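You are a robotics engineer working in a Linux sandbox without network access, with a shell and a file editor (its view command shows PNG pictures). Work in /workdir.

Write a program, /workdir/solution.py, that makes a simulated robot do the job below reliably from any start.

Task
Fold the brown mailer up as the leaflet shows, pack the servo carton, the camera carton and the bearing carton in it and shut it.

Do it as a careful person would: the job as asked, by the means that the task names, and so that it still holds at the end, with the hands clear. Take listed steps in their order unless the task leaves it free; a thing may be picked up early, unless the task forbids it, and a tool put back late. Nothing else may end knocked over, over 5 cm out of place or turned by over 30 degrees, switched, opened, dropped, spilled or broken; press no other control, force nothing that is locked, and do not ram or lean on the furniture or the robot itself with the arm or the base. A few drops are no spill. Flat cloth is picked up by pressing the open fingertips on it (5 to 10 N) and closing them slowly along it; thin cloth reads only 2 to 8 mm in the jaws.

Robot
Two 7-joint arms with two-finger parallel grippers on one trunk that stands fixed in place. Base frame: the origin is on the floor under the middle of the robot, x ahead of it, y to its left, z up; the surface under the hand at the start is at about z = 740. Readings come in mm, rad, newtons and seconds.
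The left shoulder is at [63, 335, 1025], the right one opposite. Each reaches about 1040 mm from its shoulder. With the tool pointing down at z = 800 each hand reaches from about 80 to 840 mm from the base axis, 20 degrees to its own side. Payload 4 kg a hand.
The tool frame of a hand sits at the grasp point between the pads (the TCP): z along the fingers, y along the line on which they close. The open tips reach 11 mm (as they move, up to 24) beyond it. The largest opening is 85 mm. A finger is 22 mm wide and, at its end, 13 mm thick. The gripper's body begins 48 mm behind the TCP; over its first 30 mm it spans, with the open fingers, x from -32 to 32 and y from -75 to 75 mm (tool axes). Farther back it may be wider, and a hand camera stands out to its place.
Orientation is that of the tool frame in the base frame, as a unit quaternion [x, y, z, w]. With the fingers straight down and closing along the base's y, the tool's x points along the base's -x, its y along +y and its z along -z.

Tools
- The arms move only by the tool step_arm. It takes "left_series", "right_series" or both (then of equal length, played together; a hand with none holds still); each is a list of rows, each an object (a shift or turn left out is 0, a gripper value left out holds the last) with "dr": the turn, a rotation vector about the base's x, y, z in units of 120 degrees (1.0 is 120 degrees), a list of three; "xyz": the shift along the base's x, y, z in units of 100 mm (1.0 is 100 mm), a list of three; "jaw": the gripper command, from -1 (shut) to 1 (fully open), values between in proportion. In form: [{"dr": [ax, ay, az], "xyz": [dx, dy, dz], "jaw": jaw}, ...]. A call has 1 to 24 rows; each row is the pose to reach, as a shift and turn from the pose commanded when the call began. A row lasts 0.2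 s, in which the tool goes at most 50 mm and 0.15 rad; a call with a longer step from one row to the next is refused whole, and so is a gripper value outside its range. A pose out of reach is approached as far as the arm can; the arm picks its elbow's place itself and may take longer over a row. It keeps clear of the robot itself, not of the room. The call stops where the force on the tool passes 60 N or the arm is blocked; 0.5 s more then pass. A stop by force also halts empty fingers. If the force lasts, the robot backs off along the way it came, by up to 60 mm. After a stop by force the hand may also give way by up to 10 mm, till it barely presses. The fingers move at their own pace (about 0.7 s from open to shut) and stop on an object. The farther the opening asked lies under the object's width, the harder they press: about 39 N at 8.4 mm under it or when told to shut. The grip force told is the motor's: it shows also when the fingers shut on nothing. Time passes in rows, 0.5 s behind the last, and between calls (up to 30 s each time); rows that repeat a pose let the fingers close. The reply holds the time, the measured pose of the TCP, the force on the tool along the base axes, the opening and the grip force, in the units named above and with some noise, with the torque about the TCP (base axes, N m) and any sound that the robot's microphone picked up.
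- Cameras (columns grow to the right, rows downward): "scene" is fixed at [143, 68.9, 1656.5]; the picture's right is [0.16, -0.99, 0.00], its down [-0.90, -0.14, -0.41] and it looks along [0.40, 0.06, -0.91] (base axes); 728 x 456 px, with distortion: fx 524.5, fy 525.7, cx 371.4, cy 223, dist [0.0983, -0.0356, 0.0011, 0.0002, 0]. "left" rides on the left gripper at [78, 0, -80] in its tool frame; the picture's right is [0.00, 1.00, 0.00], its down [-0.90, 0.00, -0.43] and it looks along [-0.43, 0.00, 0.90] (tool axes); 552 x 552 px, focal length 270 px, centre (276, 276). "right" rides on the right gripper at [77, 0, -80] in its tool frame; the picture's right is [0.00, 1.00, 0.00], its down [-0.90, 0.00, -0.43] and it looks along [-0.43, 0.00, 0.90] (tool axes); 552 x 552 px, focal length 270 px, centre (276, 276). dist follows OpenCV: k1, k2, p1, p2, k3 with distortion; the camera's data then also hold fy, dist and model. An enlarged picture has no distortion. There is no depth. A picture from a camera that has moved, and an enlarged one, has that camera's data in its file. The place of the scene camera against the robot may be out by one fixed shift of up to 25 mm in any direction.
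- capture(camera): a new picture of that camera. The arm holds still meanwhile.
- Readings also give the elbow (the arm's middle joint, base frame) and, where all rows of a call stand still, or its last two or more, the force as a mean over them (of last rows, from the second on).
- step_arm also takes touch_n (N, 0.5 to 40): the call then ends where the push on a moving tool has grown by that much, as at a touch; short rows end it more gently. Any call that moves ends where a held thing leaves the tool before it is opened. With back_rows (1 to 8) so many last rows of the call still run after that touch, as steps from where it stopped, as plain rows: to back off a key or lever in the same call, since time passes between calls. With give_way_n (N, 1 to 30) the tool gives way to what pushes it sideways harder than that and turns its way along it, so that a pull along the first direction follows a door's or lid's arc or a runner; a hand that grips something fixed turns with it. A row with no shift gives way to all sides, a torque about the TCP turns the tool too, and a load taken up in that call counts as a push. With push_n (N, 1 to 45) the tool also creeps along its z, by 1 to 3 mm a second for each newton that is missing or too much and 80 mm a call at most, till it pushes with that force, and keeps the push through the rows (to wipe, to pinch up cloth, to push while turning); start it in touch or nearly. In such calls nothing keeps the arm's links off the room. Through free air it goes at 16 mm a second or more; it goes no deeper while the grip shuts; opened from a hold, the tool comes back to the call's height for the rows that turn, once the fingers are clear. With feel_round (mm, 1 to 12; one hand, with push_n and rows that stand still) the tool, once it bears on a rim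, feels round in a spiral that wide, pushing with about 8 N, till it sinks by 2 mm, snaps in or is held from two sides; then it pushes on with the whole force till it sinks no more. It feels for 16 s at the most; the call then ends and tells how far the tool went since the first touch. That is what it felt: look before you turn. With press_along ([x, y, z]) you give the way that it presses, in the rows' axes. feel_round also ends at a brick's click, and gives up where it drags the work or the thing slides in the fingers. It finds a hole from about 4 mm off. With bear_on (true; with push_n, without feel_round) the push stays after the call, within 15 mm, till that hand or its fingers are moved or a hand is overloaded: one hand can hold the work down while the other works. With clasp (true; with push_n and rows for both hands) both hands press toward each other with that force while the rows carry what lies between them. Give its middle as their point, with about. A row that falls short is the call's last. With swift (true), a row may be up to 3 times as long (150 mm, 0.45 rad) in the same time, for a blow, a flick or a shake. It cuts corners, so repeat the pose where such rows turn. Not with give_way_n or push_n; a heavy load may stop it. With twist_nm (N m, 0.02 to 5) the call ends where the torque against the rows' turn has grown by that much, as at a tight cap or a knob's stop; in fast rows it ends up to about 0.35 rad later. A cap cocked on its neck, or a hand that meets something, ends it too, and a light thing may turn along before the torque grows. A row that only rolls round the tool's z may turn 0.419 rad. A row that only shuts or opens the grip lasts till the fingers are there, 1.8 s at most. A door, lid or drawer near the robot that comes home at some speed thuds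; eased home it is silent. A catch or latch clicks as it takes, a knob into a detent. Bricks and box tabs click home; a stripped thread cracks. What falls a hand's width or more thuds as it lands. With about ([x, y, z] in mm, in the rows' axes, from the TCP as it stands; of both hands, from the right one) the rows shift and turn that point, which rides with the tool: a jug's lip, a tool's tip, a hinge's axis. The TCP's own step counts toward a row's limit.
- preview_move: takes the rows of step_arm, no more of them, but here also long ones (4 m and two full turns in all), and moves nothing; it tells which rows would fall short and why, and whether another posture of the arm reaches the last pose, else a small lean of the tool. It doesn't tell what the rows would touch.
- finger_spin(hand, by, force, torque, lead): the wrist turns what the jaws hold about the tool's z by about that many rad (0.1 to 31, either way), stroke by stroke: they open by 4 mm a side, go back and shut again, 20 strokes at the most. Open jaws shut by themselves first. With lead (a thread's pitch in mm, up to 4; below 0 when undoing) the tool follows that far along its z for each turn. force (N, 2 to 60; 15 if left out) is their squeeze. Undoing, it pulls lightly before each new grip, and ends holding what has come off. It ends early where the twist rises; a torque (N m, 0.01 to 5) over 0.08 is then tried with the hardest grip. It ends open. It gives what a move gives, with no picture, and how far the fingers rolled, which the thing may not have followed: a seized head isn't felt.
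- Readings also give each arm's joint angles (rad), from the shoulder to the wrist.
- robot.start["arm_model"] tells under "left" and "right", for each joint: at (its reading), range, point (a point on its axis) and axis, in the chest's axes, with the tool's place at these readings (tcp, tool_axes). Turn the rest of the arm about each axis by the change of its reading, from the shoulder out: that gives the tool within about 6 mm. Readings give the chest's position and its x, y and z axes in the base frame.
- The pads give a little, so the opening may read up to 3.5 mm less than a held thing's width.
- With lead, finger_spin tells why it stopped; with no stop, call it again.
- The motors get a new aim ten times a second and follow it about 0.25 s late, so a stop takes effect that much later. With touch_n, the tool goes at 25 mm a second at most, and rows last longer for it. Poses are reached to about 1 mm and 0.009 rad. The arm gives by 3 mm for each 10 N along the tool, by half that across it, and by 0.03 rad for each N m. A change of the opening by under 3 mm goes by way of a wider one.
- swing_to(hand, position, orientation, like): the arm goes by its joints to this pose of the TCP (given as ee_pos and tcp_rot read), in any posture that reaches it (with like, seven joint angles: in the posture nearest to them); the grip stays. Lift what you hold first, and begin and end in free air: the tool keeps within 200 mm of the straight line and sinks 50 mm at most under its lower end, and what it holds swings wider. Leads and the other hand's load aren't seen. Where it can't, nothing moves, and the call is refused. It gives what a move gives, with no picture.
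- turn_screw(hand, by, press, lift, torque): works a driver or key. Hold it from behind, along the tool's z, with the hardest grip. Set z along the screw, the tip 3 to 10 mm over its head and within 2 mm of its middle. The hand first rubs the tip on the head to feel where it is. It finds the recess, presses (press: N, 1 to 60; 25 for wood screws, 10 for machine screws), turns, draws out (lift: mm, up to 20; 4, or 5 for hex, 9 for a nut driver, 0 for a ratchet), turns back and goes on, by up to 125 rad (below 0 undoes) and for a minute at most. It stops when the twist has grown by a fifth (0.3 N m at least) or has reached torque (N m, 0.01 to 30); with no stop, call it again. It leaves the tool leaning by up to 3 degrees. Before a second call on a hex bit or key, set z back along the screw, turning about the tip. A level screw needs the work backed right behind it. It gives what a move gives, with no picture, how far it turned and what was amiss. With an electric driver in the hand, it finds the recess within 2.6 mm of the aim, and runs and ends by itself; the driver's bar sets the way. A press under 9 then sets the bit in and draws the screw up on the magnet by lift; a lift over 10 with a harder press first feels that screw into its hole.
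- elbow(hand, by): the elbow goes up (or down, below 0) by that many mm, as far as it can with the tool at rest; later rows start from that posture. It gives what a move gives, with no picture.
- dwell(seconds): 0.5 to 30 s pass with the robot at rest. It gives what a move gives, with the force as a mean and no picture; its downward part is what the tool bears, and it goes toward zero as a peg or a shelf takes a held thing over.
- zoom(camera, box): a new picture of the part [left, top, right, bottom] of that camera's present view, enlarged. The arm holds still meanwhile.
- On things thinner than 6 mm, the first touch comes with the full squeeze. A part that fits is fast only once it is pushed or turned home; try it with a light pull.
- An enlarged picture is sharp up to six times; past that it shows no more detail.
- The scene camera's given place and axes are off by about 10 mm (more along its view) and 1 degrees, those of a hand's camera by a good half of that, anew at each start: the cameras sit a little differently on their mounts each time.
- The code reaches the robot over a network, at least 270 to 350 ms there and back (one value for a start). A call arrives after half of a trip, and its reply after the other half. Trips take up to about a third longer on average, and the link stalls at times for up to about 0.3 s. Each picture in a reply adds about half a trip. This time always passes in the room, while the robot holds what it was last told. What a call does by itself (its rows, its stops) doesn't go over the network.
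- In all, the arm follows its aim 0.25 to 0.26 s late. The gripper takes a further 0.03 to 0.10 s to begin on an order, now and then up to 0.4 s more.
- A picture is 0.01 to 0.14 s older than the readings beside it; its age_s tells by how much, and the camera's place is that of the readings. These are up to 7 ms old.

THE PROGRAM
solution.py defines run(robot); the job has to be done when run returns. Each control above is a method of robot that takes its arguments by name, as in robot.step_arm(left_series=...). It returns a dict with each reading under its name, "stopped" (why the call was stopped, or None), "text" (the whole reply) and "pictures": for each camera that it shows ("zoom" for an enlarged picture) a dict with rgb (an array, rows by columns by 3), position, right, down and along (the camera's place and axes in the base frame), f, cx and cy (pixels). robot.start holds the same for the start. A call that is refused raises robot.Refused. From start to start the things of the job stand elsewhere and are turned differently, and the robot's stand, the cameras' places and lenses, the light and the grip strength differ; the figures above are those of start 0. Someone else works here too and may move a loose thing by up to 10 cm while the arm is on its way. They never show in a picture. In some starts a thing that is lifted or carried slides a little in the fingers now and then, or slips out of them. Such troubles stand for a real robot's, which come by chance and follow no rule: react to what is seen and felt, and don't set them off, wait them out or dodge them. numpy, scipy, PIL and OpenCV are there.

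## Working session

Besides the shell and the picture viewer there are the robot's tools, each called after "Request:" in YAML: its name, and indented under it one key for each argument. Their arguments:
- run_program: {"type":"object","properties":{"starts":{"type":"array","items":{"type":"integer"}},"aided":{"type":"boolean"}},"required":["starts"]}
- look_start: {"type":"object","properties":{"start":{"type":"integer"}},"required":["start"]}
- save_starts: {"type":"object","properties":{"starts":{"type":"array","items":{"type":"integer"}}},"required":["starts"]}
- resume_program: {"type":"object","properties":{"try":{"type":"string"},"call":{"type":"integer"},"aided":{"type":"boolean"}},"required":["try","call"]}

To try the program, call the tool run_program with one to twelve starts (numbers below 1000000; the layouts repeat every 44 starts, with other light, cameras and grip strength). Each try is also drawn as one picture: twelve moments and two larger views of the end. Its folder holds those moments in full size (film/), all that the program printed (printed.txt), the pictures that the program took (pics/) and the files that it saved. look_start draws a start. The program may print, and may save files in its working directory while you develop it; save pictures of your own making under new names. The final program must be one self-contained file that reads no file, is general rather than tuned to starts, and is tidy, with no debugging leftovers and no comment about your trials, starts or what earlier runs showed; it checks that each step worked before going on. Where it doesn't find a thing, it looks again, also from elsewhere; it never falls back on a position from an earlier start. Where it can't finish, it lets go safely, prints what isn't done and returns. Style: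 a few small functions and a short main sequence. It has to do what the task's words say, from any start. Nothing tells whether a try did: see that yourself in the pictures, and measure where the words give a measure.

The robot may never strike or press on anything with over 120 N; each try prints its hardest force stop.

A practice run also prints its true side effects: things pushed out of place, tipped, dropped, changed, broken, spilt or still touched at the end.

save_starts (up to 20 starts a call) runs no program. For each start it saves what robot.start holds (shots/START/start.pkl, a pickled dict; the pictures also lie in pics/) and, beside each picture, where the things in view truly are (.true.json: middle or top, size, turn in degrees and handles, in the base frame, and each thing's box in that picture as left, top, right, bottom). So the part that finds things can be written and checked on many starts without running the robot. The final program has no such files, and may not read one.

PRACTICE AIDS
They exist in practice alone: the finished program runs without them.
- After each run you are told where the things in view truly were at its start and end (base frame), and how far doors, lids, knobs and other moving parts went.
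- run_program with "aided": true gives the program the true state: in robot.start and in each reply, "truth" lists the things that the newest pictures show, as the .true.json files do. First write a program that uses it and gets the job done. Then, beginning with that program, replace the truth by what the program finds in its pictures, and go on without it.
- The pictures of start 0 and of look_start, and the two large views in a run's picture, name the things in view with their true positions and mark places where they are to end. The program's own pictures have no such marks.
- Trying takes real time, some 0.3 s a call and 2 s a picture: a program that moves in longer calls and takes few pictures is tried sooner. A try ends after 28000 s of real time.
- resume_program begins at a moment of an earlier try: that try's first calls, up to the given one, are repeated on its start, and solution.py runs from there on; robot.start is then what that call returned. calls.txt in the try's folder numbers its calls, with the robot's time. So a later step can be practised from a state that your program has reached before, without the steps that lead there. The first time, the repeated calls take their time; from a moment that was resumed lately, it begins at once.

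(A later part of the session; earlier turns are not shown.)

Request:
resume_program:
  try: "044_start21"
  call: 187
  aided: true

```text
start 21: the program ran to its end; ended at 733 s after 66 calls; force stops 0; side effects: none; picture: runs/048_start21/film.png
truly, at the start (base frame, mm): brown mailer middle [456.0, 126.0, 741.0], turned -92.0 degrees; servo carton middle [515.0, -161.0, 750.0], turned 57.0 degrees; brown mailer inside top [460.0, 126.0, 742.0], turned -92.0 degrees; camera carton middle [593.0, -195.0, 748.0], turned -164.0 degrees; bearing carton middle [414.0, -190.0, 748.0], turned 55.0 degrees; brown mailer left back ear middle [539.0, 230.0, 741.0], turned to 0.0 degrees (shut 90.0, open 0.0); brown mailer back wall middle [538.0, 124.0, 741.0], turned to -0.0 degrees (shut 90.0, open 0.0); brown mailer left outer wall middle [459.0, 244.0, 741.0], turned to -0.0 degrees (shut 90.0, open 0.0); brown mailer left wall top middle [460.0, 277.0, 741.0], turned to -0.0 degrees (shut 90.0, open 0.0); brown mailer left lid wing middle [621.0, 221.0, 741.0], turned to 0.0 degrees (shut 90.0, open 0.0); brown mailer lid middle [618.0, 122.0, 741.0], turned to -0.0 degrees (shut 90.0, open 0.0); blue plug middle [578.0, -385.0, 745.0], turned -90.0 degrees; brown mailer left inner wall middle [461.0, 309.0, 741.0], turned to -0.0 degrees (shut 90.0, open 0.0); brown mailer left front ear middle [379.0, 235.0, 741.0], turned to -0.0 degrees (shut 90.0, open 0.0); blue lead middle [471.0, -415.0, 742.0]; brown mailer front wall middle [375.0, 128.0, 741.0], turned to 0.0 degrees (shut 90.0, open 0.0)
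truly, at the end (base frame, mm): brown mailer middle [462.0, 138.0, 741.0], turned -86.0 degrees; servo carton middle [515.0, -161.0, 750.0], turned 57.0 degrees; brown mailer inside top [466.0, 138.0, 742.0], turned -86.0 degrees; camera carton middle [593.0, -195.0, 748.0], turned -164.0 degrees; bearing carton middle [414.0, -190.0, 748.0], turned 55.0 degrees; pin cap middle [395.0, 418.0, 752.0], turned 90.0 degrees; pin cap middle [460.0, 418.0, 752.0], turned 90.0 degrees; brown mailer right lid wing middle [467.0, 60.0, 823.0], turned to 87.9 degrees (shut 90.0, open 0.0); brown mailer left lid wing middle [455.0, 216.0, 823.0], turned to 87.9 degrees (shut 90.0, open 0.0); brown mailer right wall top middle [468.0, 54.0, 802.0], turned to 85.2 degrees (shut 90.0, open 0.0); brown mailer left wall top middle [455.0, 222.0, 802.0], turned to 83.1 degrees (shut 90.0, open 0.0); brown mailer right outer wall middle [469.0, 51.0, 772.0], turned to 89.6 degrees (shut 90.0, open 0.0); brown mailer left outer wall middle [455.0, 225.0, 772.0], turned to 89.6 degrees (shut 90.0, open 0.0); brown mailer right front ear middle [438.0, 52.0, 771.0], turned to 89.4 degrees (shut 90.0, open 0.0); brown mailer left front ear middle [425.0, 220.0, 771.0], turned to 89.4 degrees (shut 90.0, open 0.0); brown mailer left inner wall middle [456.0, 219.0, 773.0], turned to 96.2 degrees (shut 90.0, open 0.0)
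truly, parts that move: brown mailer left back ear turns from 90 (shut) to 0 (open) degrees: 0 at the start, 0 to 90.1 on the way, 89.5 at the end; brown mailer back wall turns from 90 (shut) to 0 (open) degrees: -0 at the start, -0 to 91.3 on the way, 91.1 at the end; brown mailer left outer wall turns from 90 (shut) to 0 (open) degrees: -0 at the start, -0 to 90.4 on the way, 89.6 at the end; brown mailer left wall top turns from 90 (shut) to 0 (open) degrees: -0 at the start, -0 to 83.4 on the way, 83.1 at the end; brown mailer left lid wing turns from 90 (shut) to 0 (open) degrees: 0 at the start, 0 to 165.2 on the way, 87.9 at the end; brown mailer lid turns from 90 (shut) to 0 (open) degrees: -0 at the start, -0 to 70.4 on the way, 42.9 at the end; brown mailer left inner wall turns from 90 (shut) to 0 (open) degrees: -0 at the start, -0 to 96.2 on the way, 96.2 at the end; brown mailer left front ear turns from 90 (shut) to 0 (open) degrees: -0 at the start, -0 to 90.1 on the way, 89.4 at the end
```

```bash
cd /workdir; dev/lg
```

```text
#1 FOLDED | LFE 89 LIW 96 LOW 90 LWT 83 RFE 89 RLW 8 ROW 90 RWT 90 | box 466 146 741 13 t0
#7 ridge | BW 84 FW 87 L 2 LLW 1 RLW 5 TF 0 | box 467 146 741 13 t0 [  3.6 -92.5  60.3] F [-4.  -2.8 15.3]
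#10 push 45 | BW 84 FW 87 L 16 LLW 1 RLW -11 TF 31 | box 468 146 741 14 t0 [ 40.2   9.5 189.8] F [1.  0.1 0.9]
#11 push 90 | BW 84 FW 87 L 18 LLW 1 RLW -14 TF 71 | box 468 146 741 14 t0 [ 41.9   9.2 163.8] F [0.  0.1 3. ]
#12 push 112 | BW 84 FW 87 L 17 LLW 1 RLW -13 TF 102 | box 468 147 741 14 t0 [ 40.6   8.3 149.4] F [-0.3  0.3  5. ]
#13 rest | BW 84 FW 87 L 6 LLW 0 RLW -2 TF 52 | box 468 147 741 14 t0 [ 53.5   8.7 241.2] F [ 0.2 -0.6 -0.8]
#17 push 45 | LLW 51 RLW -3 | box 468 147 741 14 t0 [ 42.2 111.3 105.8] F [-0.3  0.3 -0.3]
#18 push 90 | LLW 89 RLW -2 | box 468 147 741 14 t0 [ 43.8  84.7 105.8] F [ 0.   0.7 -0.1]
#19 push 168 | L 5 LLW 165 RLW -2 TF 51 | box 468 147 742 14 t0 [ 52.4  47.1 105.2] F [-1.   1.8  0.5]
#20 rest | BW 85 FW 86 L 4 LLW 87 RLW -2 | box 468 147 741 14 t0 [ 53.2 161.8 106.1] F [-1.3 -0.1  1. ]
#31 ridge | BW 85 FW 86 L 4 LLW 87 RLW -2 TF 51 | box 468 147 742 14 t0 [-14.2  92.9  60.2] F [-2.5 -0.2 17.1]
#35 push 45 | LLW 87 RLW 35 | box 469 147 743 14 t1 [  40.5 -110.   104.5] F [ 2.2 -0.2  0.1]
#36 push 90 | LLW 87 RLW 84 | box 469 147 743 13 t2 [ 43.7 -83.2 104.1] F [ 0.3 -1.2 -0.9]
#37 push 168 | L 1 LLW 87 RLW 166 TF 51 | box 469 147 742 14 t1 [ 50.7 -45.5 104.2] F [-1.  -0.3 -0.3]
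#38 rest | FW 86 L 4 LLW 87 RLW 87 | box 470 147 741 14 t0 [  49.5 -162.4  103.3] F [-0.6  0.7 -0.5]
#38 READY | FW 86 L 4 LBE 90 LFE 90 LIW 96 LLW 87 LOW 90 LWT 83 RBE 89 RLW 87 RWT 89 | box 470 147 741 14 t0
SHORT right [563.4 154.8 149.5   0.    0.  104.    0. ] [-0.7 -9.5 75.7  0.9 -3.5  0.1  0. ]
#39 behind | BW 88 FW 86 L 4 LLW 87 RLW 87 TF 51 | box 470 147 741 14 t0 [ 89.6 -24.  225.2] F [-0.2 -0.2  0. ]
#40 shoved | FW 86 L 52 LLW 89 RLW 88 TF 51 | box 469 147 741 14 t0 [-23.  -15.8 122.4] F [-0.4  0.1  0. ]
#41 fork | FW 86 L 47 LLW 89 RLW 88 TF 53 | box 469 147 741 14 t0 [-28.5 -15.1 122.8] F [0.2 0.2 1. ]
#42 (42, 80, 36) | FW 86 L 46 LLW 89 RLW 88 TF 85 | box 470 147 741 14 t0 [-21.2 -15.1 107. ] F [-1.3 -1.4  1.3]
#43 (39, 100, 32) | FW 86 L 46 LLW 89 RLW 88 TF 107 | box 470 147 741 14 t0 [-13.1 -15.5  97.7] F [-1.3  0.3  1.4]
#44 (37, 112, 30) | FW 86 L 47 LLW 89 RLW 88 TF 116 | box 470 147 741 14 t0 [ -9.6 -15.1  93.7] F [-2.2 -1.2  0. ]
#45 (30, 113, 30) | FW 86 L 49 LLW 89 RLW 88 TF 118 | box 470 147 741 14 t0 [ -6.4 -14.8  84.1] F [-1.7 -0.4  3.6]
#46 (23, 112, 30) | BW 91 L 42 LLW 88 RLW 88 TF 118 | box 470 147 741 14 t0 [  1.5 -15.1  73.2] F [2.4 1.9 4.3]
#47 down | FW 86 L 69 LLW 89 RLW 89 TF 104 | box 453 136 741 2 t0 [ -9.8 -13.2  67.5] F [ 0.4 -3.4  5.8]
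#49 rel | FW 86 L 60 LLW 88 RLW 88 TF 103 | box 453 136 741 2 t0 [-12.7 -12.3  76.1] F [ 3.2 -0.4  3.3]
#50 rel | FW 86 L 43 LLW 88 RLW 88 TF 91 | box 453 136 741 2 t0 [-14.3 -11.7 103.7] F [-1.5 -0.1  0.3]
#52 press | FW 86 L 66 LLW 88 RLW 88 TF 129 | box 459 138 741 5 t0 [ -6.8 -10.4  86.9] F [ -6.5 -11.9  36.3]
#54 rel | FW 86 L 69 LLW 88 RLW 88 TF 125 | box 462 140 741 7 t0 [-8.7 -9.7 85.6] F [ 3.5 -0.1 19.2]
#55 rel | FW 86 L 60 LLW 88 RLW 88 TF 127 | box 462 140 741 7 t0 [-12.5 -10.2  91.2] F [ 1.9  2.6 13. ]
#58 later | FW 86 L 43 LLW 88 RLW 88 TF 77 | box 461 138 742 4 t1 [-17.7 -11.3 128.3] F [-0.1  0.   0.4]
#64 end | LFE 89 LIW 96 LLW 88 LOW 90 LWT 83 RFE 89 RIW 94 RLW 88 ROW 90 RWT 85 | box 462 138 741 4 t0
```

```bash
cd /workdir; ls; ls dev; cat dev/base.py
```

```text
__pycache__
dev
pics
runs
shots
solution.py
start0
base.py
blank.png
e1.py
e2.py
e3.py
e4.py
e5.py
e6.py
e7.py
e8.py
e9.py
leaf.png
lg
lib0.py
lib1.py
mk
p
rect.png
rect.py
s.png
sheet.py
sheet0.png
sheet1.png
sheet2.png
sheet3.png
steps.py
summ.py
util.py
import re
import numpy as np
from scipy.spatial.transform import Rotation as Rot
np.set_printoptions(precision=1, suppress=True, linewidth=200)
TABLE = 740.0
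say = print
def print(*a):
    with open('log.txt', 'a') as f: say(*a, file=f)
SIDE = {'left': 1, 'right': -1}
OTHER = {'left': 'right', 'right': 'left'}
def vec(*v): return np.array(v, float)
def sin(a): return np.sin(np.radians(a))
def cos(a): return np.cos(np.radians(a))
def turn(v): return Rot.from_rotvec(np.radians(v)).as_matrix()
def attitude(lx, ly, az):
    return turn([-ly, lx, 0]) @ turn([0, 0, az]) @ np.diag([1., -1, -1])
def tip_len(opening): return np.interp(opening, [0, 21, 43, 64, 85], [24.1, 24.1, 22, 17.9, 11.2])
def pose(x, y, z, lx=0, ly=0, az=180, gap=0): return vec(x, y, z, lx, ly, az, gap)
class Hand:
    """poses: tip x,y,z (z above table), lean x, lean y, camera azimuth, opening"""
    def __init__(s, rig, name):
        s.rig, s.name, s.side = rig, name, SIDE[name]
        s.gap, s.bearing = 85., 0
        s.sync()
    def read(s, key): return s.rig.last[s.name + '_' + key]
    def tcp(s): return vec(*s.read('ee_pos')), Rot.from_quat(s.read('tcp_rot')).as_matrix()
    def wrap(s, az): return s.side * ((s.side * az + 225) % 360 - 225)
    def measured(s):
        p, R = s.tcp(); up = -R[:, 2]
        lean = up[:2] / max(np.hypot(*up[:2]), 1e-9) * np.degrees(np.arctan2(np.hypot(*up[:2]), up[2]))
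        x = turn([-lean[1], lean[0], 0]).T @ R[:, 0]
        tip = p + R[:, 2] * tip_len(s.gap) - vec(0, 0, TABLE)
        return vec(*tip, *lean, s.wrap(np.degrees(np.arctan2(x[1], x[0]))), s.gap)
    def sync(s): s.aim = s.measured()
    def force(s): return vec(*(s.rig.last.get(s.name + '_mean force') or s.read('wrist_force')))
    def frame(s, q):
        R = attitude(*q[3:6]); return q[:3] + vec(0, 0, TABLE) - R[:, 2] * tip_len(q[6]), R
    def rows(s, way, mm):
        rows, a = [], s.aim
        for b in way:
            b = b.copy(); b[5] = s.wrap(b[5]); d = b - a
            n = int(max(np.linalg.norm(s.frame(b)[0]-s.frame(a)[0]) / mm, (np.hypot(*d[3:5]) + abs(d[5])) / 8)) + 1
            rows += [a + d * k / n for k in range(1, n + 1)]; a = b
        return rows
    def play(s, rows, **opt):
        p0, R0 = s.frame(s.aim); series = []
        for q in rows:
            p, R = s.frame(q)
            series.append({'xyz': list((p - p0) / 100), 'jaw': float(np.clip(q[6] / 42.5 - 1, -1, 1)),
                           'dr': list(Rot.from_matrix(R @ R0.T).as_rotvec(degrees=True) / 120)})
        why = s.rig.call('step_arm', **{s.name + '_series': series}, **opt)['stopped']
        s.aim, s.gap = rows[-1], rows[-1][6]
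        return why
    def bear(s, force):
        s.play([s.aim] * 6, push_n=force, press_along=[0, 0, -1], bear_on=True); s.bearing = force
    def move(s, *way, mm=45, rest=0, sync=True, **opt):
        s.bearing = 0
        if sync and np.linalg.norm(s.force()) < 2.5: s.sync()
        rows = s.rows(way, mm); rows += rows[-1:] * rest; other = getattr(s.rig, OTHER[s.name]); tries = 0
        while rows:
            chunk, rows = rows[:24], rows[24:]
            why = s.play(chunk, **opt)
            if not why: continue
            s.sync()
            if 'as was asked' in why: return True
            if 'held thing' not in why: print('STOP', s.name, why[:90], s.aim, other.measured(), other.force())
            tries += 1
            if tries > 3 or ('held thing' not in why and other.name not in why): return True
            if other.bearing and other.force()[2] < .6 * other.bearing: other.sync(); other.bear(other.bearing)
            rows = s.rows(chunk[int(re.search(r'row (\d+)', why).group(1)) - 1:] + rows, 45)
        e = s.measured() - s.aim
        if np.linalg.norm(s.force()) < 2.5 and (np.linalg.norm(e[:3]) > 4 or abs(e[3:6]).max() > 3): print('SHORT', s.name, s.aim, e); s.sync()
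        return False
    def by(s, dx=0, dy=0, dz=0, **opt):
        if opt.get('sync', True) and np.linalg.norm(s.force()) < 2.5: s.sync()
        return s.move(s.aim + vec(dx, dy, dz, 0, 0, 0, 0), **opt)
    def travel(s, q, z=None, **opt):
        s.sync(); z = max(s.aim[2], q[2]) if z is None else z
        a, b = s.aim.copy(), q.copy(); a[2] = max(a[2], z); b[2] = max(z, b[2])
        return s.move(a, b, q, **opt)
class Box:
    def __init__(s, x, y, yaw): s.x, s.y, s.yaw = x, y, yaw
    def dir(s, x, y): return vec(x * cos(s.yaw) - y * sin(s.yaw), x * sin(s.yaw) + y * cos(s.yaw))
    def at(s, x, y, z, lx=0, ly=0, az=180, gap=0):
        return vec(*(s.dir(x, y) + (s.x, s.y)), z, *s.dir(lx, ly), az + s.yaw, gap)
    def local(s, q):
        b = Box(0, 0, -s.yaw); return vec(*b.dir(q[0] - s.x, q[1] - s.y), q[2], *b.dir(*q[3:5]), q[5] - s.yaw, q[6])
class Rig:
    def __init__(s, robot):
        s.robot, s.last, s.truth, s.n = robot, robot.start, {}, 0
        s.note(robot.start)
        s.left, s.right = Hand(s, 'left'), Hand(s, 'right')
        for h in (s.left, s.right):
            h.gap = h.read('opening') if h.read('grip_force') < 5 else 0; h.sync()
    def note(s, r):
        for t in r.get('truth') or []: s.truth[t['name']] = t
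    def call(s, name, **kw):
        r = getattr(s.robot, name)(**kw); s.note(r); s.n += 1
        if 'left_ee_pos' in r: s.last = r
        for l in r['text'].split('\n'):
            if 'sound' in l or 'click' in l or 'thud' in l: print('HEARD', s.n, l[:120])
        return r
    def box(s):
        m = s.truth['brown mailer']; return Box(m['centre'][0], m['centre'][1], (m['yaw'] + 90 + 180) % 360 - 180)
    def show(s, tag, h=None, keys=''):
        short = lambda n: ''.join(w[0] for w in n.split()[2:]).upper()
        cur = s.last.get('truth') or []
        a = ' '.join(sorted('%s %.0f' % (short(t['name']), t['now']) for t in cur if 'now' in t and (short(t['name']) in keys.split() if keys else abs(t['now']) > 2)))
        m = [t for t in cur if t['name'] == 'brown mailer']; B = s.box()
        print('#%d %s' % (s.n, tag), '|', a, '|', ('box %.0f %.0f %.0f %.0f t%s' % (*m[0]['centre'], B.yaw, m[0]['tilt'])) if m else '', *((B.local(h.measured())[:3], 'F', h.force()) if h else ()))
    def peek(s, cam='scene', P=None, half=70):
        c = s.robot.start['pictures']['scene'] if cam == 'scene' and 'scene' in s.robot.start['pictures'] else s.call('capture', camera=cam)['pictures'][cam]
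        B = s.box(); P = B.at(*(P or (20, 0, 40)))[:3] + vec(0, 0, TABLE)
        d = P - c['position']; z = d @ c['along']
        u = c['cx'] + c['f'] * (d @ c['right']) / z; v = c['cy'] + c['f'] * (d @ c['down']) / z
        H, W = c['rgb'].shape[:2]; u = np.clip(u, half, W - half); v = np.clip(v, half, H - half)
        return s.call('zoom', camera=cam, box=[int(u - half), int(v - half), int(u + half), int(v + half)])
```

```bash
cd /workdir; cat dev/steps.py; cat dev/e7.py; cat dev/e8.py; cat dev/mk dev/lg
```

```text
DOWN = [0, 0, -1]
def shift(x=0, y=0, z=0): return vec(x, y, z, 0, 0, 0, 0)
def anchor(h):
    p, R = h.frame(h.aim)
    try: h.rig.call('swing_to', hand=h.name, position=list(p), orientation=list(Rot.from_matrix(R).as_quat()), like=list(h.read('joint angles')))
    except h.rig.robot.Refused: print('no anchor')
def press(h, q, force=24, z=90, level=None):
    """fingertips down on the card"""
    lean = np.hypot(*q[3:5]); q = q.copy(); q[2] = (2 + 11 * sin(lean) if level is None else level) + 8
    h.travel(q, z)
    h.by(dz=-8, mm=4)
    h.bear(force)
def let_go(h, z=90):
    h.bearing = 0
    h.rig.call('step_arm', **{h.name + '_series': [{'xyz': [0, 0, .4]}]}); h.sync()
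    q = h.aim.copy(); q[2] = z
    if h.move(q): h.move(q)
def stand_by(h, z=150):
    h.travel(pose(330, 150 + h.side * 270, z, az=180), z)
def lift_edge(g, h, B, out, hinge, length, along, az, top=60, force=14):
    """out: unit (x, y) from the hinge to the free edge"""
    out = vec(*out); side = vec(-out[1], out[0]) * along; d = B.dir(*out)
    q0 = B.at(*(out * (hinge + length + 11) + side), 0, 0, 0, az)
    def arc(a, f): return q0 + shift(*(-d * (length * (1 - cos(a)) + f * cos(a))), (length - .3 * f) * sin(a) - sink * cos(2 * a).clip(0))
    sink = 1.5
    h.travel(arc(0, -7) + shift(z=7), 90)
    h.move(arc(0, -7), mm=2, rest=2); g.show('down', h, 'none')
    push = 5
    for _ in range(5):
        h.move(arc(0, push), mm=4, rest=3, sync=False); f = h.force()[:2] @ d; fz = h.force()[2]; g.show('pre %.0f %.1f' % (push, sink), h, 'none')
        if f > force - 2 and fz > 1.5: break
        push += np.clip(force - f, 0, 7) / 1.2
        sink += np.clip(4 - fz, 0, 3) / 2
    h.move(*[arc(a, push) for a in np.arange(3, top + 1, 3)], sync=False); g.show('lift', h)
    h.move(arc(top, -5), arc(top - 30, -25), sync=False); h.sync()
def sweep_way(B, out, hinge, length, along, az, lean, overlap, angles):
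    out = vec(*out); side = vec(-out[1], out[0]) * along; way = []
    for a in angles:
        r = length - overlap
        u = r * cos(a) + sin(a) + overlap * max(cos(a + lean), 0) / cos(lean); z = 1 + r * sin(a) - cos(a)
        way.append(B.at(*(out * (hinge + u + 11 * cos(lean)) + side), z - 11 * sin(lean), *(out * lean), az))
    return way
def fold_front(g, h, B, y, top=152):
    K='FW LFE RFE'
    W=lambda *a: sweep_way(B,(-1,0),51,61,-y,180,0,15,a)
    h.travel(W(22)[0]+shift(*B.dir(-8,0)),60)
    h.move(*W(*range(24,143,6)),rest=2); g.show('138',h,K)
    h.move(*W(144,top),sync=False); g.call('dwell',seconds=15); g.show(top,h,K)
    h.move(*W(140,125,110,95,80,70),sync=False); h.by(dz=60); g.show('rel',h,K)
def carry(g, h, B, T, y, az):
    h.travel(B.at(-53,y,42,0,0,az,45),100)
    h.move(B.at(-53,y,42,0,0,az,0),rest=3); g.show('pinch',h,'FW')
    h.move(B.at(-53,y,50,0,0,az,0),T.at(-53,y,50,0,0,az,0),T.at(-53,y,42,0,0,az,0),mm=20,sync=False); g.show('carried',h,'FW')
    h.move(T.at(-53,y,42,0,0,az,30),rest=2); h.by(dz=50)
def raise_back(g, h, B, y=-20):
    K='L BW TF LBE RBE FW'
    h.travel(B.at(238, y, 11, 0, 0, 90, 60), 100)
    h.move(B.at(211.4, y, 28, 0, 0, 90, 60), mm=5)
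    h.move(B.at(211.4, y, 28, 0, 0, 90, 0), rest=3, sync=False); g.show('pinch', h, K)
    def P(a, gap=0):
        lean = -np.clip((a - 85) / 2.2, 0, 26); r = 160.2 + np.interp(a, [0, 10, 45], [0, 2, 0])
        return B.at(51 + r * cos(a) + 27 * sin(lean), y, 1 + r * sin(a) + 27 * cos(lean), lean, 0, 90, gap)
    h.move(*[P(a) for a in [3,6,9,12,16,*range(20,143,7),144,149]], sync=False); g.call('dwell',seconds=20); g.show('arc', h, K)
    h.move(*[P(a) for a in range(132,84,-7)], sync=False)
    h.move(P(86, 60), rest=2); h.by(dz=45); g.show('rel', h, K)
def fold_ear(g, h, B, sx, wall=82, top=155, rho=30):
    sy = h.side; K = 'FW BW L ' + ('L' if sy > 0 else 'R') + ('BE' if sx > 0 else 'FE')
    def P(a, back=0):
        inward = vec(-sx * sin(wall), 0, cos(wall))
        c = vec(sx * (51 + 22 * cos(wall)), sy * 84.6, 1 + 22 * sin(wall)) + rho * (cos(a) * vec(0, sy, 0) + sin(a) * inward)
        c += (1 + back) * (sin(a) * vec(0, sy, 0) - cos(a) * inward)
        c += vec(sx * 11 * np.clip(3 * cos(a), -1, 1), sy * 8, 0)
        return B.at(c[0], c[1], 17, 0, sy * 45, 180)
    q = P(0, 18); far = q + shift(*B.dir(0, sy * 50), 30)
    h.travel(far, 110); h.move(q)
    h.move(*[P(b) for b in np.linspace(0, top, 20)], sync=False); g.call('dwell', seconds=8); g.show('ear', h, K)
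    h.move(*[P(b) for b in np.linspace(top, 90, 5)], P(90, 35), sync=False); g.show('rel', h, K)
    h.by(*B.dir(0, sy * 40), 50)
def angle(g, name): return g.truth['brown mailer ' + name]['now']
def walls(g):
    L,R=g.left,g.right; B=g.box()
    R.move(pose(350,-150,250))
    press(L,B.at(30,20,0,0,0,0,70)); B=g.box()
    for _ in range(3):
        lift_edge(g,R,g.box(),(-1,0),51,61,30,180); g.show('holder',L)
        if angle(g,'front wall')>15: break
    else: return
    let_go(L,40)
    press(L,B.at(0,180,0,0,0,90,65),z=40); g.show('hold',L)
    fold_front(g,R,g.box(),-45)
    let_go(L); stand_by(L)
    carry(g,R,g.box(),Box(415,150,0),-35,90)
    B=g.box()
    press(R,B.at(5,-10,0,0,0,180,70)); g.show('hold',R)
    B=g.box(); L.travel(B.at(260,130,100))
    lift_edge(g,L,B,(1,0),211.4,54.6,10,180); g.show('holder',R)
    if 0.05<angle(g,'tuck flap')<15: return
    L.by(dz=60); L.move(B.at(200,200,100))
    let_go(R)
    press(R,B.at(0,-190,0,0,-25,90,65)); g.show('hold',R)
    raise_back(g,L,g.box())
    L.travel(B.at(0,260,200,0,20),240)
    let_go(R); L.move(B.at(-60,260,200))
    carry(g,R,g.box(),Box(465,145,12),-35,90)
    return True
def hold_base(g, o):
    press(o,g.box().at(-3,15*o.side,0,0,15*o.side,180,0),z=130); g.show('hold',o)
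def ears(g, h):
    fold_ear(g,h,g.box(),1)
    fold_ear(g,h,g.box(),-1)
def unclamp(g, h):
    q=h.aim.copy(); q[6]=30; h.move(q,rest=2,sync=False); h.by(*g.box().dir(0,h.side*10),70); g.show('rel',h,side_keys(h))
def square(g, h):
    s=h.side; B=g.box(); K='FW BW L'
    P=lambda x,y,z: B.at(x,s*y,z,0,s*45,180)
    h.travel(P(-88,72,40),90); h.move(P(-61,72,40),mm=6,rest=1); g.show('front',h,K)
    h.move(P(-88,72,40),P(-88,170,70),P(125,190,110),P(125,112,110)); g.show('behind',h,K)
    h.move(P(54,112,110),mm=10,rest=1); g.show('back',h,K)
    h.move(P(100,112,110),P(100,190,110),mm=15); g.show('rel',h,K)
def side_keys(h): return ' '.join(['FW BW']+[h.name[0].upper()+k for k in ('OW','WT','IW','FE','BE')])
def raise_side(g, h):
    s=h.side; K=side_keys(h)
    lift_edge(g,h,g.box(),(0,s),150.5,61.5,24*s,-90*s); g.show('lifted',h,K)
    B=g.box()
    def P(a,gap=0):
        m=(a+90)/2
        return B.at(-10,s*(87.2+60.6*cos(a)+5.4*cos(m)),1+60.6*sin(a)+5.4*sin(m)+28-2*sin(a),0,0,180,gap)
    h.travel(B.at(-10,s*181,11,0,0,180,70),60)
    h.move(P(0,70),mm=5); h.move(P(0),rest=3,sync=False); g.show('pinch',h,K)
    h.move(*[P(a) for a in range(5,91,5)],rest=2,sync=False); g.show('up',h,K)
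    h.move(P(75),P(60),P(60,50),rest=2,sync=False); h.by(dz=55); g.show('rel',h,K)
def roll_side(g, h):
    s=h.side; K=side_keys(h); B=g.box()
    def fork(u,z,lean,gap):
        return B.at(-8,s*(87.2+u+gap/2*cos(lean)),z-gap/2*sin(lean),0,s*lean,180,gap)
    def push(a): return fork(101*cos(a)+10,1+101*sin(a)-8,40,0)
    def roll(a):
        lean=np.interp(a,[60,90,135,170],[40,30,15,0]); back=np.interp(a,[40,60],[11.3,0])
        u=-5.4*sin(a/2)-35*sin(a)+cos(a)+back*cos(lean); z=61.6+5.4*cos(a/2)+35*cos(a)+sin(a)-back*sin(lean)
        room=np.interp(a,[90,135],[9,1.5])
        return fork(u,z,lean,np.interp(a,[15,55],[0,1])*(room-u)/cos(lean))
    h.travel(fork(135,50,40,0),150)
    h.move(*[push(a) for a in range(35,91,5)],rest=1); g.show('push',h,K)
    for a0,a in ((0,60),(60,90),(90,135),(135,180)):
        h.move(*[roll(b) for b in np.linspace(a0,a,15)[1:]],rest=1,sync=False); g.show('roll %d'%a,h,K)
    q=roll(180); q[6]=0
    h.move(q,rest=3,sync=False); g.show('squeeze',h,K)
def lock_side(g, h):
    s=h.side; K=side_keys(h); B=g.box(); T=-37
    P=lambda x,z,l,gap: B.at(x,s*(88.2-gap/2),z,l,0,180,gap)
    h.move(P(-8,28,0,16),P(33,32,T,16),P(33,22,T,12),rest=2,sync=False); g.show('tilt',h,K)
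    for z in (14,11,8,5,2):
        h.move(P(33,z,T,12),rest=2,mm=2,sync=False); g.show('z %d'%z,h,K)
        if h.force()[2]>16: break
    h.move(P(33,z,T,0)+shift(*B.dir(0,-s*3.7)),rest=3,sync=False); g.show('sq',h,K)
    h.move(P(33,z,T,14),rest=3,sync=False); g.show('op',h,K)
    g.call('dwell',seconds=1); g.show('wait',h,K)
    h.move(P(33,30,T,20),P(-8,90,0,30),sync=False); g.show('rel',h,K)
def retire(h):
    B=h.rig.box(); h.travel(B.at(-20,h.side*220,140,0,10*h.side),140)
def swap(g, holder):
    o=g.left if holder is g.right else g.right
    let_go(o,130); retire(o); hold_base(g,holder)
LK='BW FW L TF LLW RLW'
def hold_ridge(g, h, x=-15):
    s=h.side; B=g.box(); P=lambda x,y,z: B.at(x,s*y,z,0,s*18,90*s,30)
    h.move(P(-25,220,140)); h.move(P(-25,105,100),P(-25,93,69))
    press(h,P(x,93,0),force=20,z=69,level=61); g.show('ridge',h,LK)
def crease(g, h, tip, hinge, last, dwell):
    """tip(x, v, gap): the pose with the rear pad's edge at x, v beyond the flap's crease"""
    def push(a):
        x=np.interp(a,[20,45,100,130],hinge); pad=x-38*sin(a)+np.interp(a,[75,100,130],[11.3,0,-3])
        gap=np.interp(a,[20,60],[0,1])*(hinge[-1]+np.interp(a,[100,140],[12,1])-pad)
        return tip(pad+gap, 38*cos(a)+sin(a), gap)
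    h.travel(tip(hinge[-1]+48,85,0)); h.move(tip(hinge[-1]+48,38,0))
    for a0,a1 in ((0,45),(45,90),(90,last)):
        h.move(*[push(a) for a in np.linspace(a0,a1,int(a1-a0)//4)],rest=1,sync=False); g.show('push %d'%a1,h,LK)
    if dwell:
        h.move(tip(hinge[-1]-1,-37,0),rest=1,sync=False); g.call('dwell',seconds=dwell)
        g.show('shut %.1f'%h.read('opening'),h,LK)
    h.move(*[push(a) for a in np.linspace(last-8,last*.45,10)],tip(hinge[-1]+20,80,50),sync=False); g.show('rest',h,LK)
def hold_lid(g, h):
    B=g.box(); s=h.side; P=lambda y,gap: B.at(57,s*y,83+(y-70)*.58,0,s*60,-90*s,gap)
    h.travel(B.at(20,s*220,170,0,s*60,-90*s,60)); h.move(P(150,60),P(68,60)); h.move(P(68,0),rest=3); g.show('lid held',h,LK)
def free_lid(g, h):
    B=g.box(); s=h.side; P=lambda y,gap: B.at(57,s*y,83+(y-70)*.58,0,s*60,-90*s,gap)
    h.move(P(68,40),rest=2); h.move(P(160,40))
def fold_tuck(g, h):
    B=g.box(); s=h.side
    tip=lambda x,v,gap: B.at(x-gap/2,s*10,161+v,0,0,-90*s,gap)
    crease(g,h,tip,(50,42,47,60),112,0)
def fold_wing(g, h):
    B=g.box(); s=h.side
    tip=lambda x,v,gap: B.at(x-gap/2,s*(83.2+v),105,0,s*60,-90*s,gap)
    h.travel(B.at(20,s*200,140,0,s*60,-90*s,0))
    crease(g,h,tip,(48,45,53,57),168,0)
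def shut(g, h):
    B=g.box(); s=h.side; P=lambda x,z,gap: B.at(x,s*15,z,0,0,-90*s,gap)
    def shove(phi): return P(55-88*cos(phi)+12.3,62+88*sin(phi),0)
    def fork(phi,tau,rho):
        front=55-99.7*cos(phi)-rho*cos(phi-tau)+sin(phi-tau); z=61.6+99.7*sin(phi)+rho*sin(phi-tau)+cos(phi-tau)
        rear=55-((z-61.6)*cos(phi)-1)/sin(phi)
        return P((front+rear)/2,z,rear-front)
    h.travel(shove(96)+shift(*B.dir(16,0)),225); g.show('behind',h,LK)
    h.move(*[shove(p) for p in np.linspace(96,43,14)],P(-24,121.5,0),rest=1,sync=False); g.show('shoved',h,LK)
    h.move(fork(45,60,40),rest=3,sync=False); g.show('fork',h,LK)
    keys=[(45,60,40),(42,80,36),(39,100,32),(37,112,30),(30,113,30),(23,112,30)]
    for a,b in zip(keys,keys[1:]):
        h.move(*[fork(*k) for k in np.linspace(a,b,6)[1:]],rest=1,sync=False); g.show(b,h,LK)
    def down(phi): return P(55-52*cos(phi)-38,63+52*sin(phi),76)
    h.move(*[down(p) for p in np.linspace(23,0,9)],rest=1,sync=False); g.show('down',h,LK)
    h.by(dz=12,mm=4,sync=False); g.show('rel',h,LK)
    h.by(dz=30); g.show('rel',h,LK)
    h.move(P(-30,105,30),P(-30,75,30)); h.move(P(-30,59,30),mm=3,rest=1); g.show('press',h,LK)
    g.call('dwell',seconds=20)
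    for _ in range(2): h.by(dz=10,mm=3,sync=False); g.show('rel',h,LK)
    h.by(dz=50); g.call('dwell',seconds=20); g.show('later',h,LK)
def run(robot):
    g=Rig(robot); L,R=g.left,g.right
    if not walls(g): return
    hold_base(g,R); ears(g,L); retire(L)
    swap(g,L); ears(g,R); square(g,R); raise_side(g,R); retire(R)
    swap(g,R); raise_side(g,L); roll_side(g,L); lock_side(g,L); retire(L)
    swap(g,L); roll_side(g,R); lock_side(g,R); retire(R)
    let_go(L,130); retire(L); g.call('capture',camera='scene'); g.show('FOLDED')
    hold_ridge(g,R); fold_tuck(g,L); g.peek('scene',(40,0,120),80); fold_wing(g,L); retire(L)
    let_go(R,130); retire(R); hold_ridge(g,L); fold_wing(g,R); g.peek('scene',(40,0,120),80)
    shut(g,R); retire(R); let_go(L,130); retire(L); g.call('capture',camera='scene'); g.show('end'); g.peek()
def run(robot):
    g=Rig(robot); L,R=g.left,g.right
    g.call('capture',camera='scene'); g.show('FOLDED')
    hold_ridge(g,R,4); fold_tuck(g,L)
    fold_wing(g,L); retire(L)
    let_go(R,130); retire(R); hold_ridge(g,L); fold_wing(g,R); g.show('READY')
    shut(g,R); retire(R); let_go(L,130); retire(L); g.call('capture',camera='scene'); g.show('end'); g.peek()
#!/bin/bash
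cd /workdir; cat dev/base.py dev/steps.py dev/$1.py > solution.py; python3 -m py_compile solution.py; date
#!/bin/bash
d=$(ls -d /workdir/runs/* | tail -${2:-1} | head -1); f=$(find $d -name log.txt); cut -c1-170 $f | grep -E "${1:-.}"
```

```bash
cd /workdir; ls runs | tail -3; ls runs/048*; ls runs/048*/film; dev/lg; cat dev/sheet.py; cat dev/util.py
```

```text
046_start21
047_start21
048_start21
calls.txt
film
film.png
log.txt
pics
printed.txt
solution.py
00_515s.png
01_518s.png
02_548s.png
03_582s.png
04_614s.png
05_648s.png
06_648s.png
07_688s.png
08_728s.png
09_732s.png
10_732s.png
11_733s.png
#1 FOLDED | LFE 89 LIW 96 LOW 90 LWT 83 RFE 89 RLW 8 ROW 90 RWT 90 | box 466 146 741 13 t0
#7 ridge | BW 84 FW 87 L 2 LLW 1 RLW 5 TF 0 | box 467 146 741 13 t0 [  3.6 -92.5  60.3] F [-4.  -2.8 15.3]
#10 push 45 | BW 84 FW 87 L 16 LLW 1 RLW -11 TF 31 | box 468 146 741 14 t0 [ 40.2   9.5 189.8] F [1.  0.1 0.9]
#11 push 90 | BW 84 FW 87 L 18 LLW 1 RLW -14 TF 71 | box 468 146 741 14 t0 [ 41.9   9.2 163.8] F [0.  0.1 3. ]
#12 push 112 | BW 84 FW 87 L 17 LLW 1 RLW -13 TF 102 | box 468 147 741 14 t0 [ 40.6   8.3 149.4] F [-0.3  0.3  5. ]
#13 rest | BW 84 FW 87 L 6 LLW 0 RLW -2 TF 52 | box 468 147 741 14 t0 [ 53.5   8.7 241.2] F [ 0.2 -0.6 -0.8]
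#17 push 45 | LLW 51 RLW -3 | box 468 147 741 14 t0 [ 42.2 111.3 105.8] F [-0.3  0.3 -0.3]
#18 push 90 | LLW 89 RLW -2 | box 468 147 741 14 t0 [ 43.8  84.7 105.8] F [ 0.   0.7 -0.1]
#19 push 168 | L 5 LLW 165 RLW -2 TF 51 | box 468 147 742 14 t0 [ 52.4  47.1 105.2] F [-1.   1.8  0.5]
#20 rest | BW 85 FW 86 L 4 LLW 87 RLW -2 | box 468 147 741 14 t0 [ 53.2 161.8 106.1] F [-1.3 -0.1  1. ]
#31 ridge | BW 85 FW 86 L 4 LLW 87 RLW -2 TF 51 | box 468 147 742 14 t0 [-14.2  92.9  60.2] F [-2.5 -0.2 17.1]
#35 push 45 | LLW 87 RLW 35 | box 469 147 743 14 t1 [  40.5 -110.   104.5] F [ 2.2 -0.2  0.1]
#36 push 90 | LLW 87 RLW 84 | box 469 147 743 13 t2 [ 43.7 -83.2 104.1] F [ 0.3 -1.2 -0.9]
#37 push 168 | L 1 LLW 87 RLW 166 TF 51 | box 469 147 742 14 t1 [ 50.7 -45.5 104.2] F [-1.  -0.3 -0.3]
#38 rest | FW 86 L 4 LLW 87 RLW 87 | box 470 147 741 14 t0 [  49.5 -162.4  103.3] F [-0.6  0.7 -0.5]
#38 READY | FW 86 L 4 LBE 90 LFE 90 LIW 96 LLW 87 LOW 90 LWT 83 RBE 89 RLW 87 RWT 89 | box 470 147 741 14 t0
SHORT right [563.4 154.8 149.5   0.    0.  104.    0. ] [-0.7 -9.5 75.7  0.9 -3.5  0.1  0. ]
#39 behind | BW 88 FW 86 L 4 LLW 87 RLW 87 TF 51 | box 470 147 741 14 t0 [ 89.6 -24.  225.2] F [-0.2 -0.2  0. ]
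#40 shoved | FW 86 L 52 LLW 89 RLW 88 TF 51 | box 469 147 741 14 t0 [-23.  -15.8 122.4] F [-0.4  0.1  0. ]
#41 fork | FW 86 L 47 LLW 89 RLW 88 TF 53 | box 469 147 741 14 t0 [-28.5 -15.1 122.8] F [0.2 0.2 1. ]
#42 (42, 80, 36) | FW 86 L 46 LLW 89 RLW 88 TF 85 | box 470 147 741 14 t0 [-21.2 -15.1 107. ] F [-1.3 -1.4  1.3]
#43 (39, 100, 32) | FW 86 L 46 LLW 89 RLW 88 TF 107 | box 470 147 741 14 t0 [-13.1 -15.5  97.7] F [-1.3  0.3  1.4]
#44 (37, 112, 30) | FW 86 L 47 LLW 89 RLW 88 TF 116 | box 470 147 741 14 t0 [ -9.6 -15.1  93.7] F [-2.2 -1.2  0. ]
#45 (30, 113, 30) | FW 86 L 49 LLW 89 RLW 88 TF 118 | box 470 147 741 14 t0 [ -6.4 -14.8  84.1] F [-1.7 -0.4  3.6]
#46 (23, 112, 30) | BW 91 L 42 LLW 88 RLW 88 TF 118 | box 470 147 741 14 t0 [  1.5 -15.1  73.2] F [2.4 1.9 4.3]
#47 down | FW 86 L 69 LLW 89 RLW 89 TF 104 | box 453 136 741 2 t0 [ -9.8 -13.2  67.5] F [ 0.4 -3.4  5.8]
#49 rel | FW 86 L 60 LLW 88 RLW 88 TF 103 | box 453 136 741 2 t0 [-12.7 -12.3  76.1] F [ 3.2 -0.4  3.3]
#50 rel | FW 86 L 43 LLW 88 RLW 88 TF 91 | box 453 136 741 2 t0 [-14.3 -11.7 103.7] F [-1.5 -0.1  0.3]
#52 press | FW 86 L 66 LLW 88 RLW 88 TF 129 | box 459 138 741 5 t0 [ -6.8 -10.4  86.9] F [ -6.5 -11.9  36.3]
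#54 rel | FW 86 L 69 LLW 88 RLW 88 TF 125 | box 462 140 741 7 t0 [-8.7 -9.7 85.6] F [ 3.5 -0.1 19.2]
#55 rel | FW 86 L 60 LLW 88 RLW 88 TF 127 | box 462 140 741 7 t0 [-12.5 -10.2  91.2] F [ 1.9  2.6 13. ]
#58 later | FW 86 L 43 LLW 88 RLW 88 TF 77 | box 461 138 742 4 t1 [-17.7 -11.3 128.3] F [-0.1  0.   0.4]
#64 end | LFE 89 LIW 96 LLW 88 LOW 90 LWT 83 RFE 89 RIW 94 RLW 88 ROW 90 RWT 85 | box 462 138 741 4 t0
import sys,glob
from PIL import Image,ImageDraw
run=sorted(glob.glob('runs/*'))[-1] if sys.argv[1]=='last' else glob.glob('runs/'+sys.argv[1]+'*')[0]
pat=sys.argv[2] if len(sys.argv)>2 else 'zoom'
cols=int(sys.argv[3]) if len(sys.argv)>3 else 3
sz=int(sys.argv[4]) if len(sys.argv)>4 else 450
f=[p for p in sorted(glob.glob(run+'/pics/*.png')) if any(q in p.split('/')[-1] for q in pat.split(',')) and not p.split('/')[-1].startswith('000')]
if len(sys.argv)>5: f=eval('f['+sys.argv[5]+']')
W=Image.new('RGB',(sz*cols,sz*((len(f)+cols-1)//cols)))
for i,p in enumerate(f):
    im=Image.open(p); im.thumbnail((sz,sz)); ImageDraw.Draw(im).text((3,3),p.split('/')[-1][:-4],fill=(255,255,0)); W.paste(im,((i%cols)*sz,(i//cols)*sz))
W.save('dev/s.png'); print(run,len(f))
import json,glob,numpy as np,cv2
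from PIL import Image
def load(path):
    c=json.load(open(path.replace('.png','.json')))
    for k in ('position','right','down','along'): c[k]=np.array(c[k])
    c['rgb']=np.array(Image.open(path).convert('RGB'))
    return c
def proj(c,P):
    d=np.asarray(P,float)-c['position']; z=d@c['along']
    x=(d@c['right'])/z; y=(d@c['down'])/z
    if 'dist' in c:
        k1,k2,p1,p2,k3=c['dist']; r2=x*x+y*y; g=1+k1*r2+k2*r2**2+k3*r2**3
        x,y=x*g+2*p1*x*y+p2*(r2+2*x*x), y*g+p1*(r2+2*y*y)+2*p2*x*y
    return np.stack([c['cx']+c['f']*x, c['cy']+c.get('fy',c['f'])*y],-1)
def rectify(c,o,a,xr,yr,s,z=742):
    xs=np.arange(xr[1],xr[0],-1/s); ys=np.arange(yr[1],yr[0],-1/s)
    X,Y=np.meshgrid(xs,ys,indexing='ij')
    ca,sa=np.cos(a),np.sin(a)
    P=np.stack([o[0]+ca*X-sa*Y,o[1]+sa*X+ca*Y,np.full_like(X,z)],-1)
    uv=(proj(c,P)-.5).astype(np.float32)
    return cv2.remap(c['rgb'],uv[...,0],uv[...,1],cv2.INTER_CUBIC)
```

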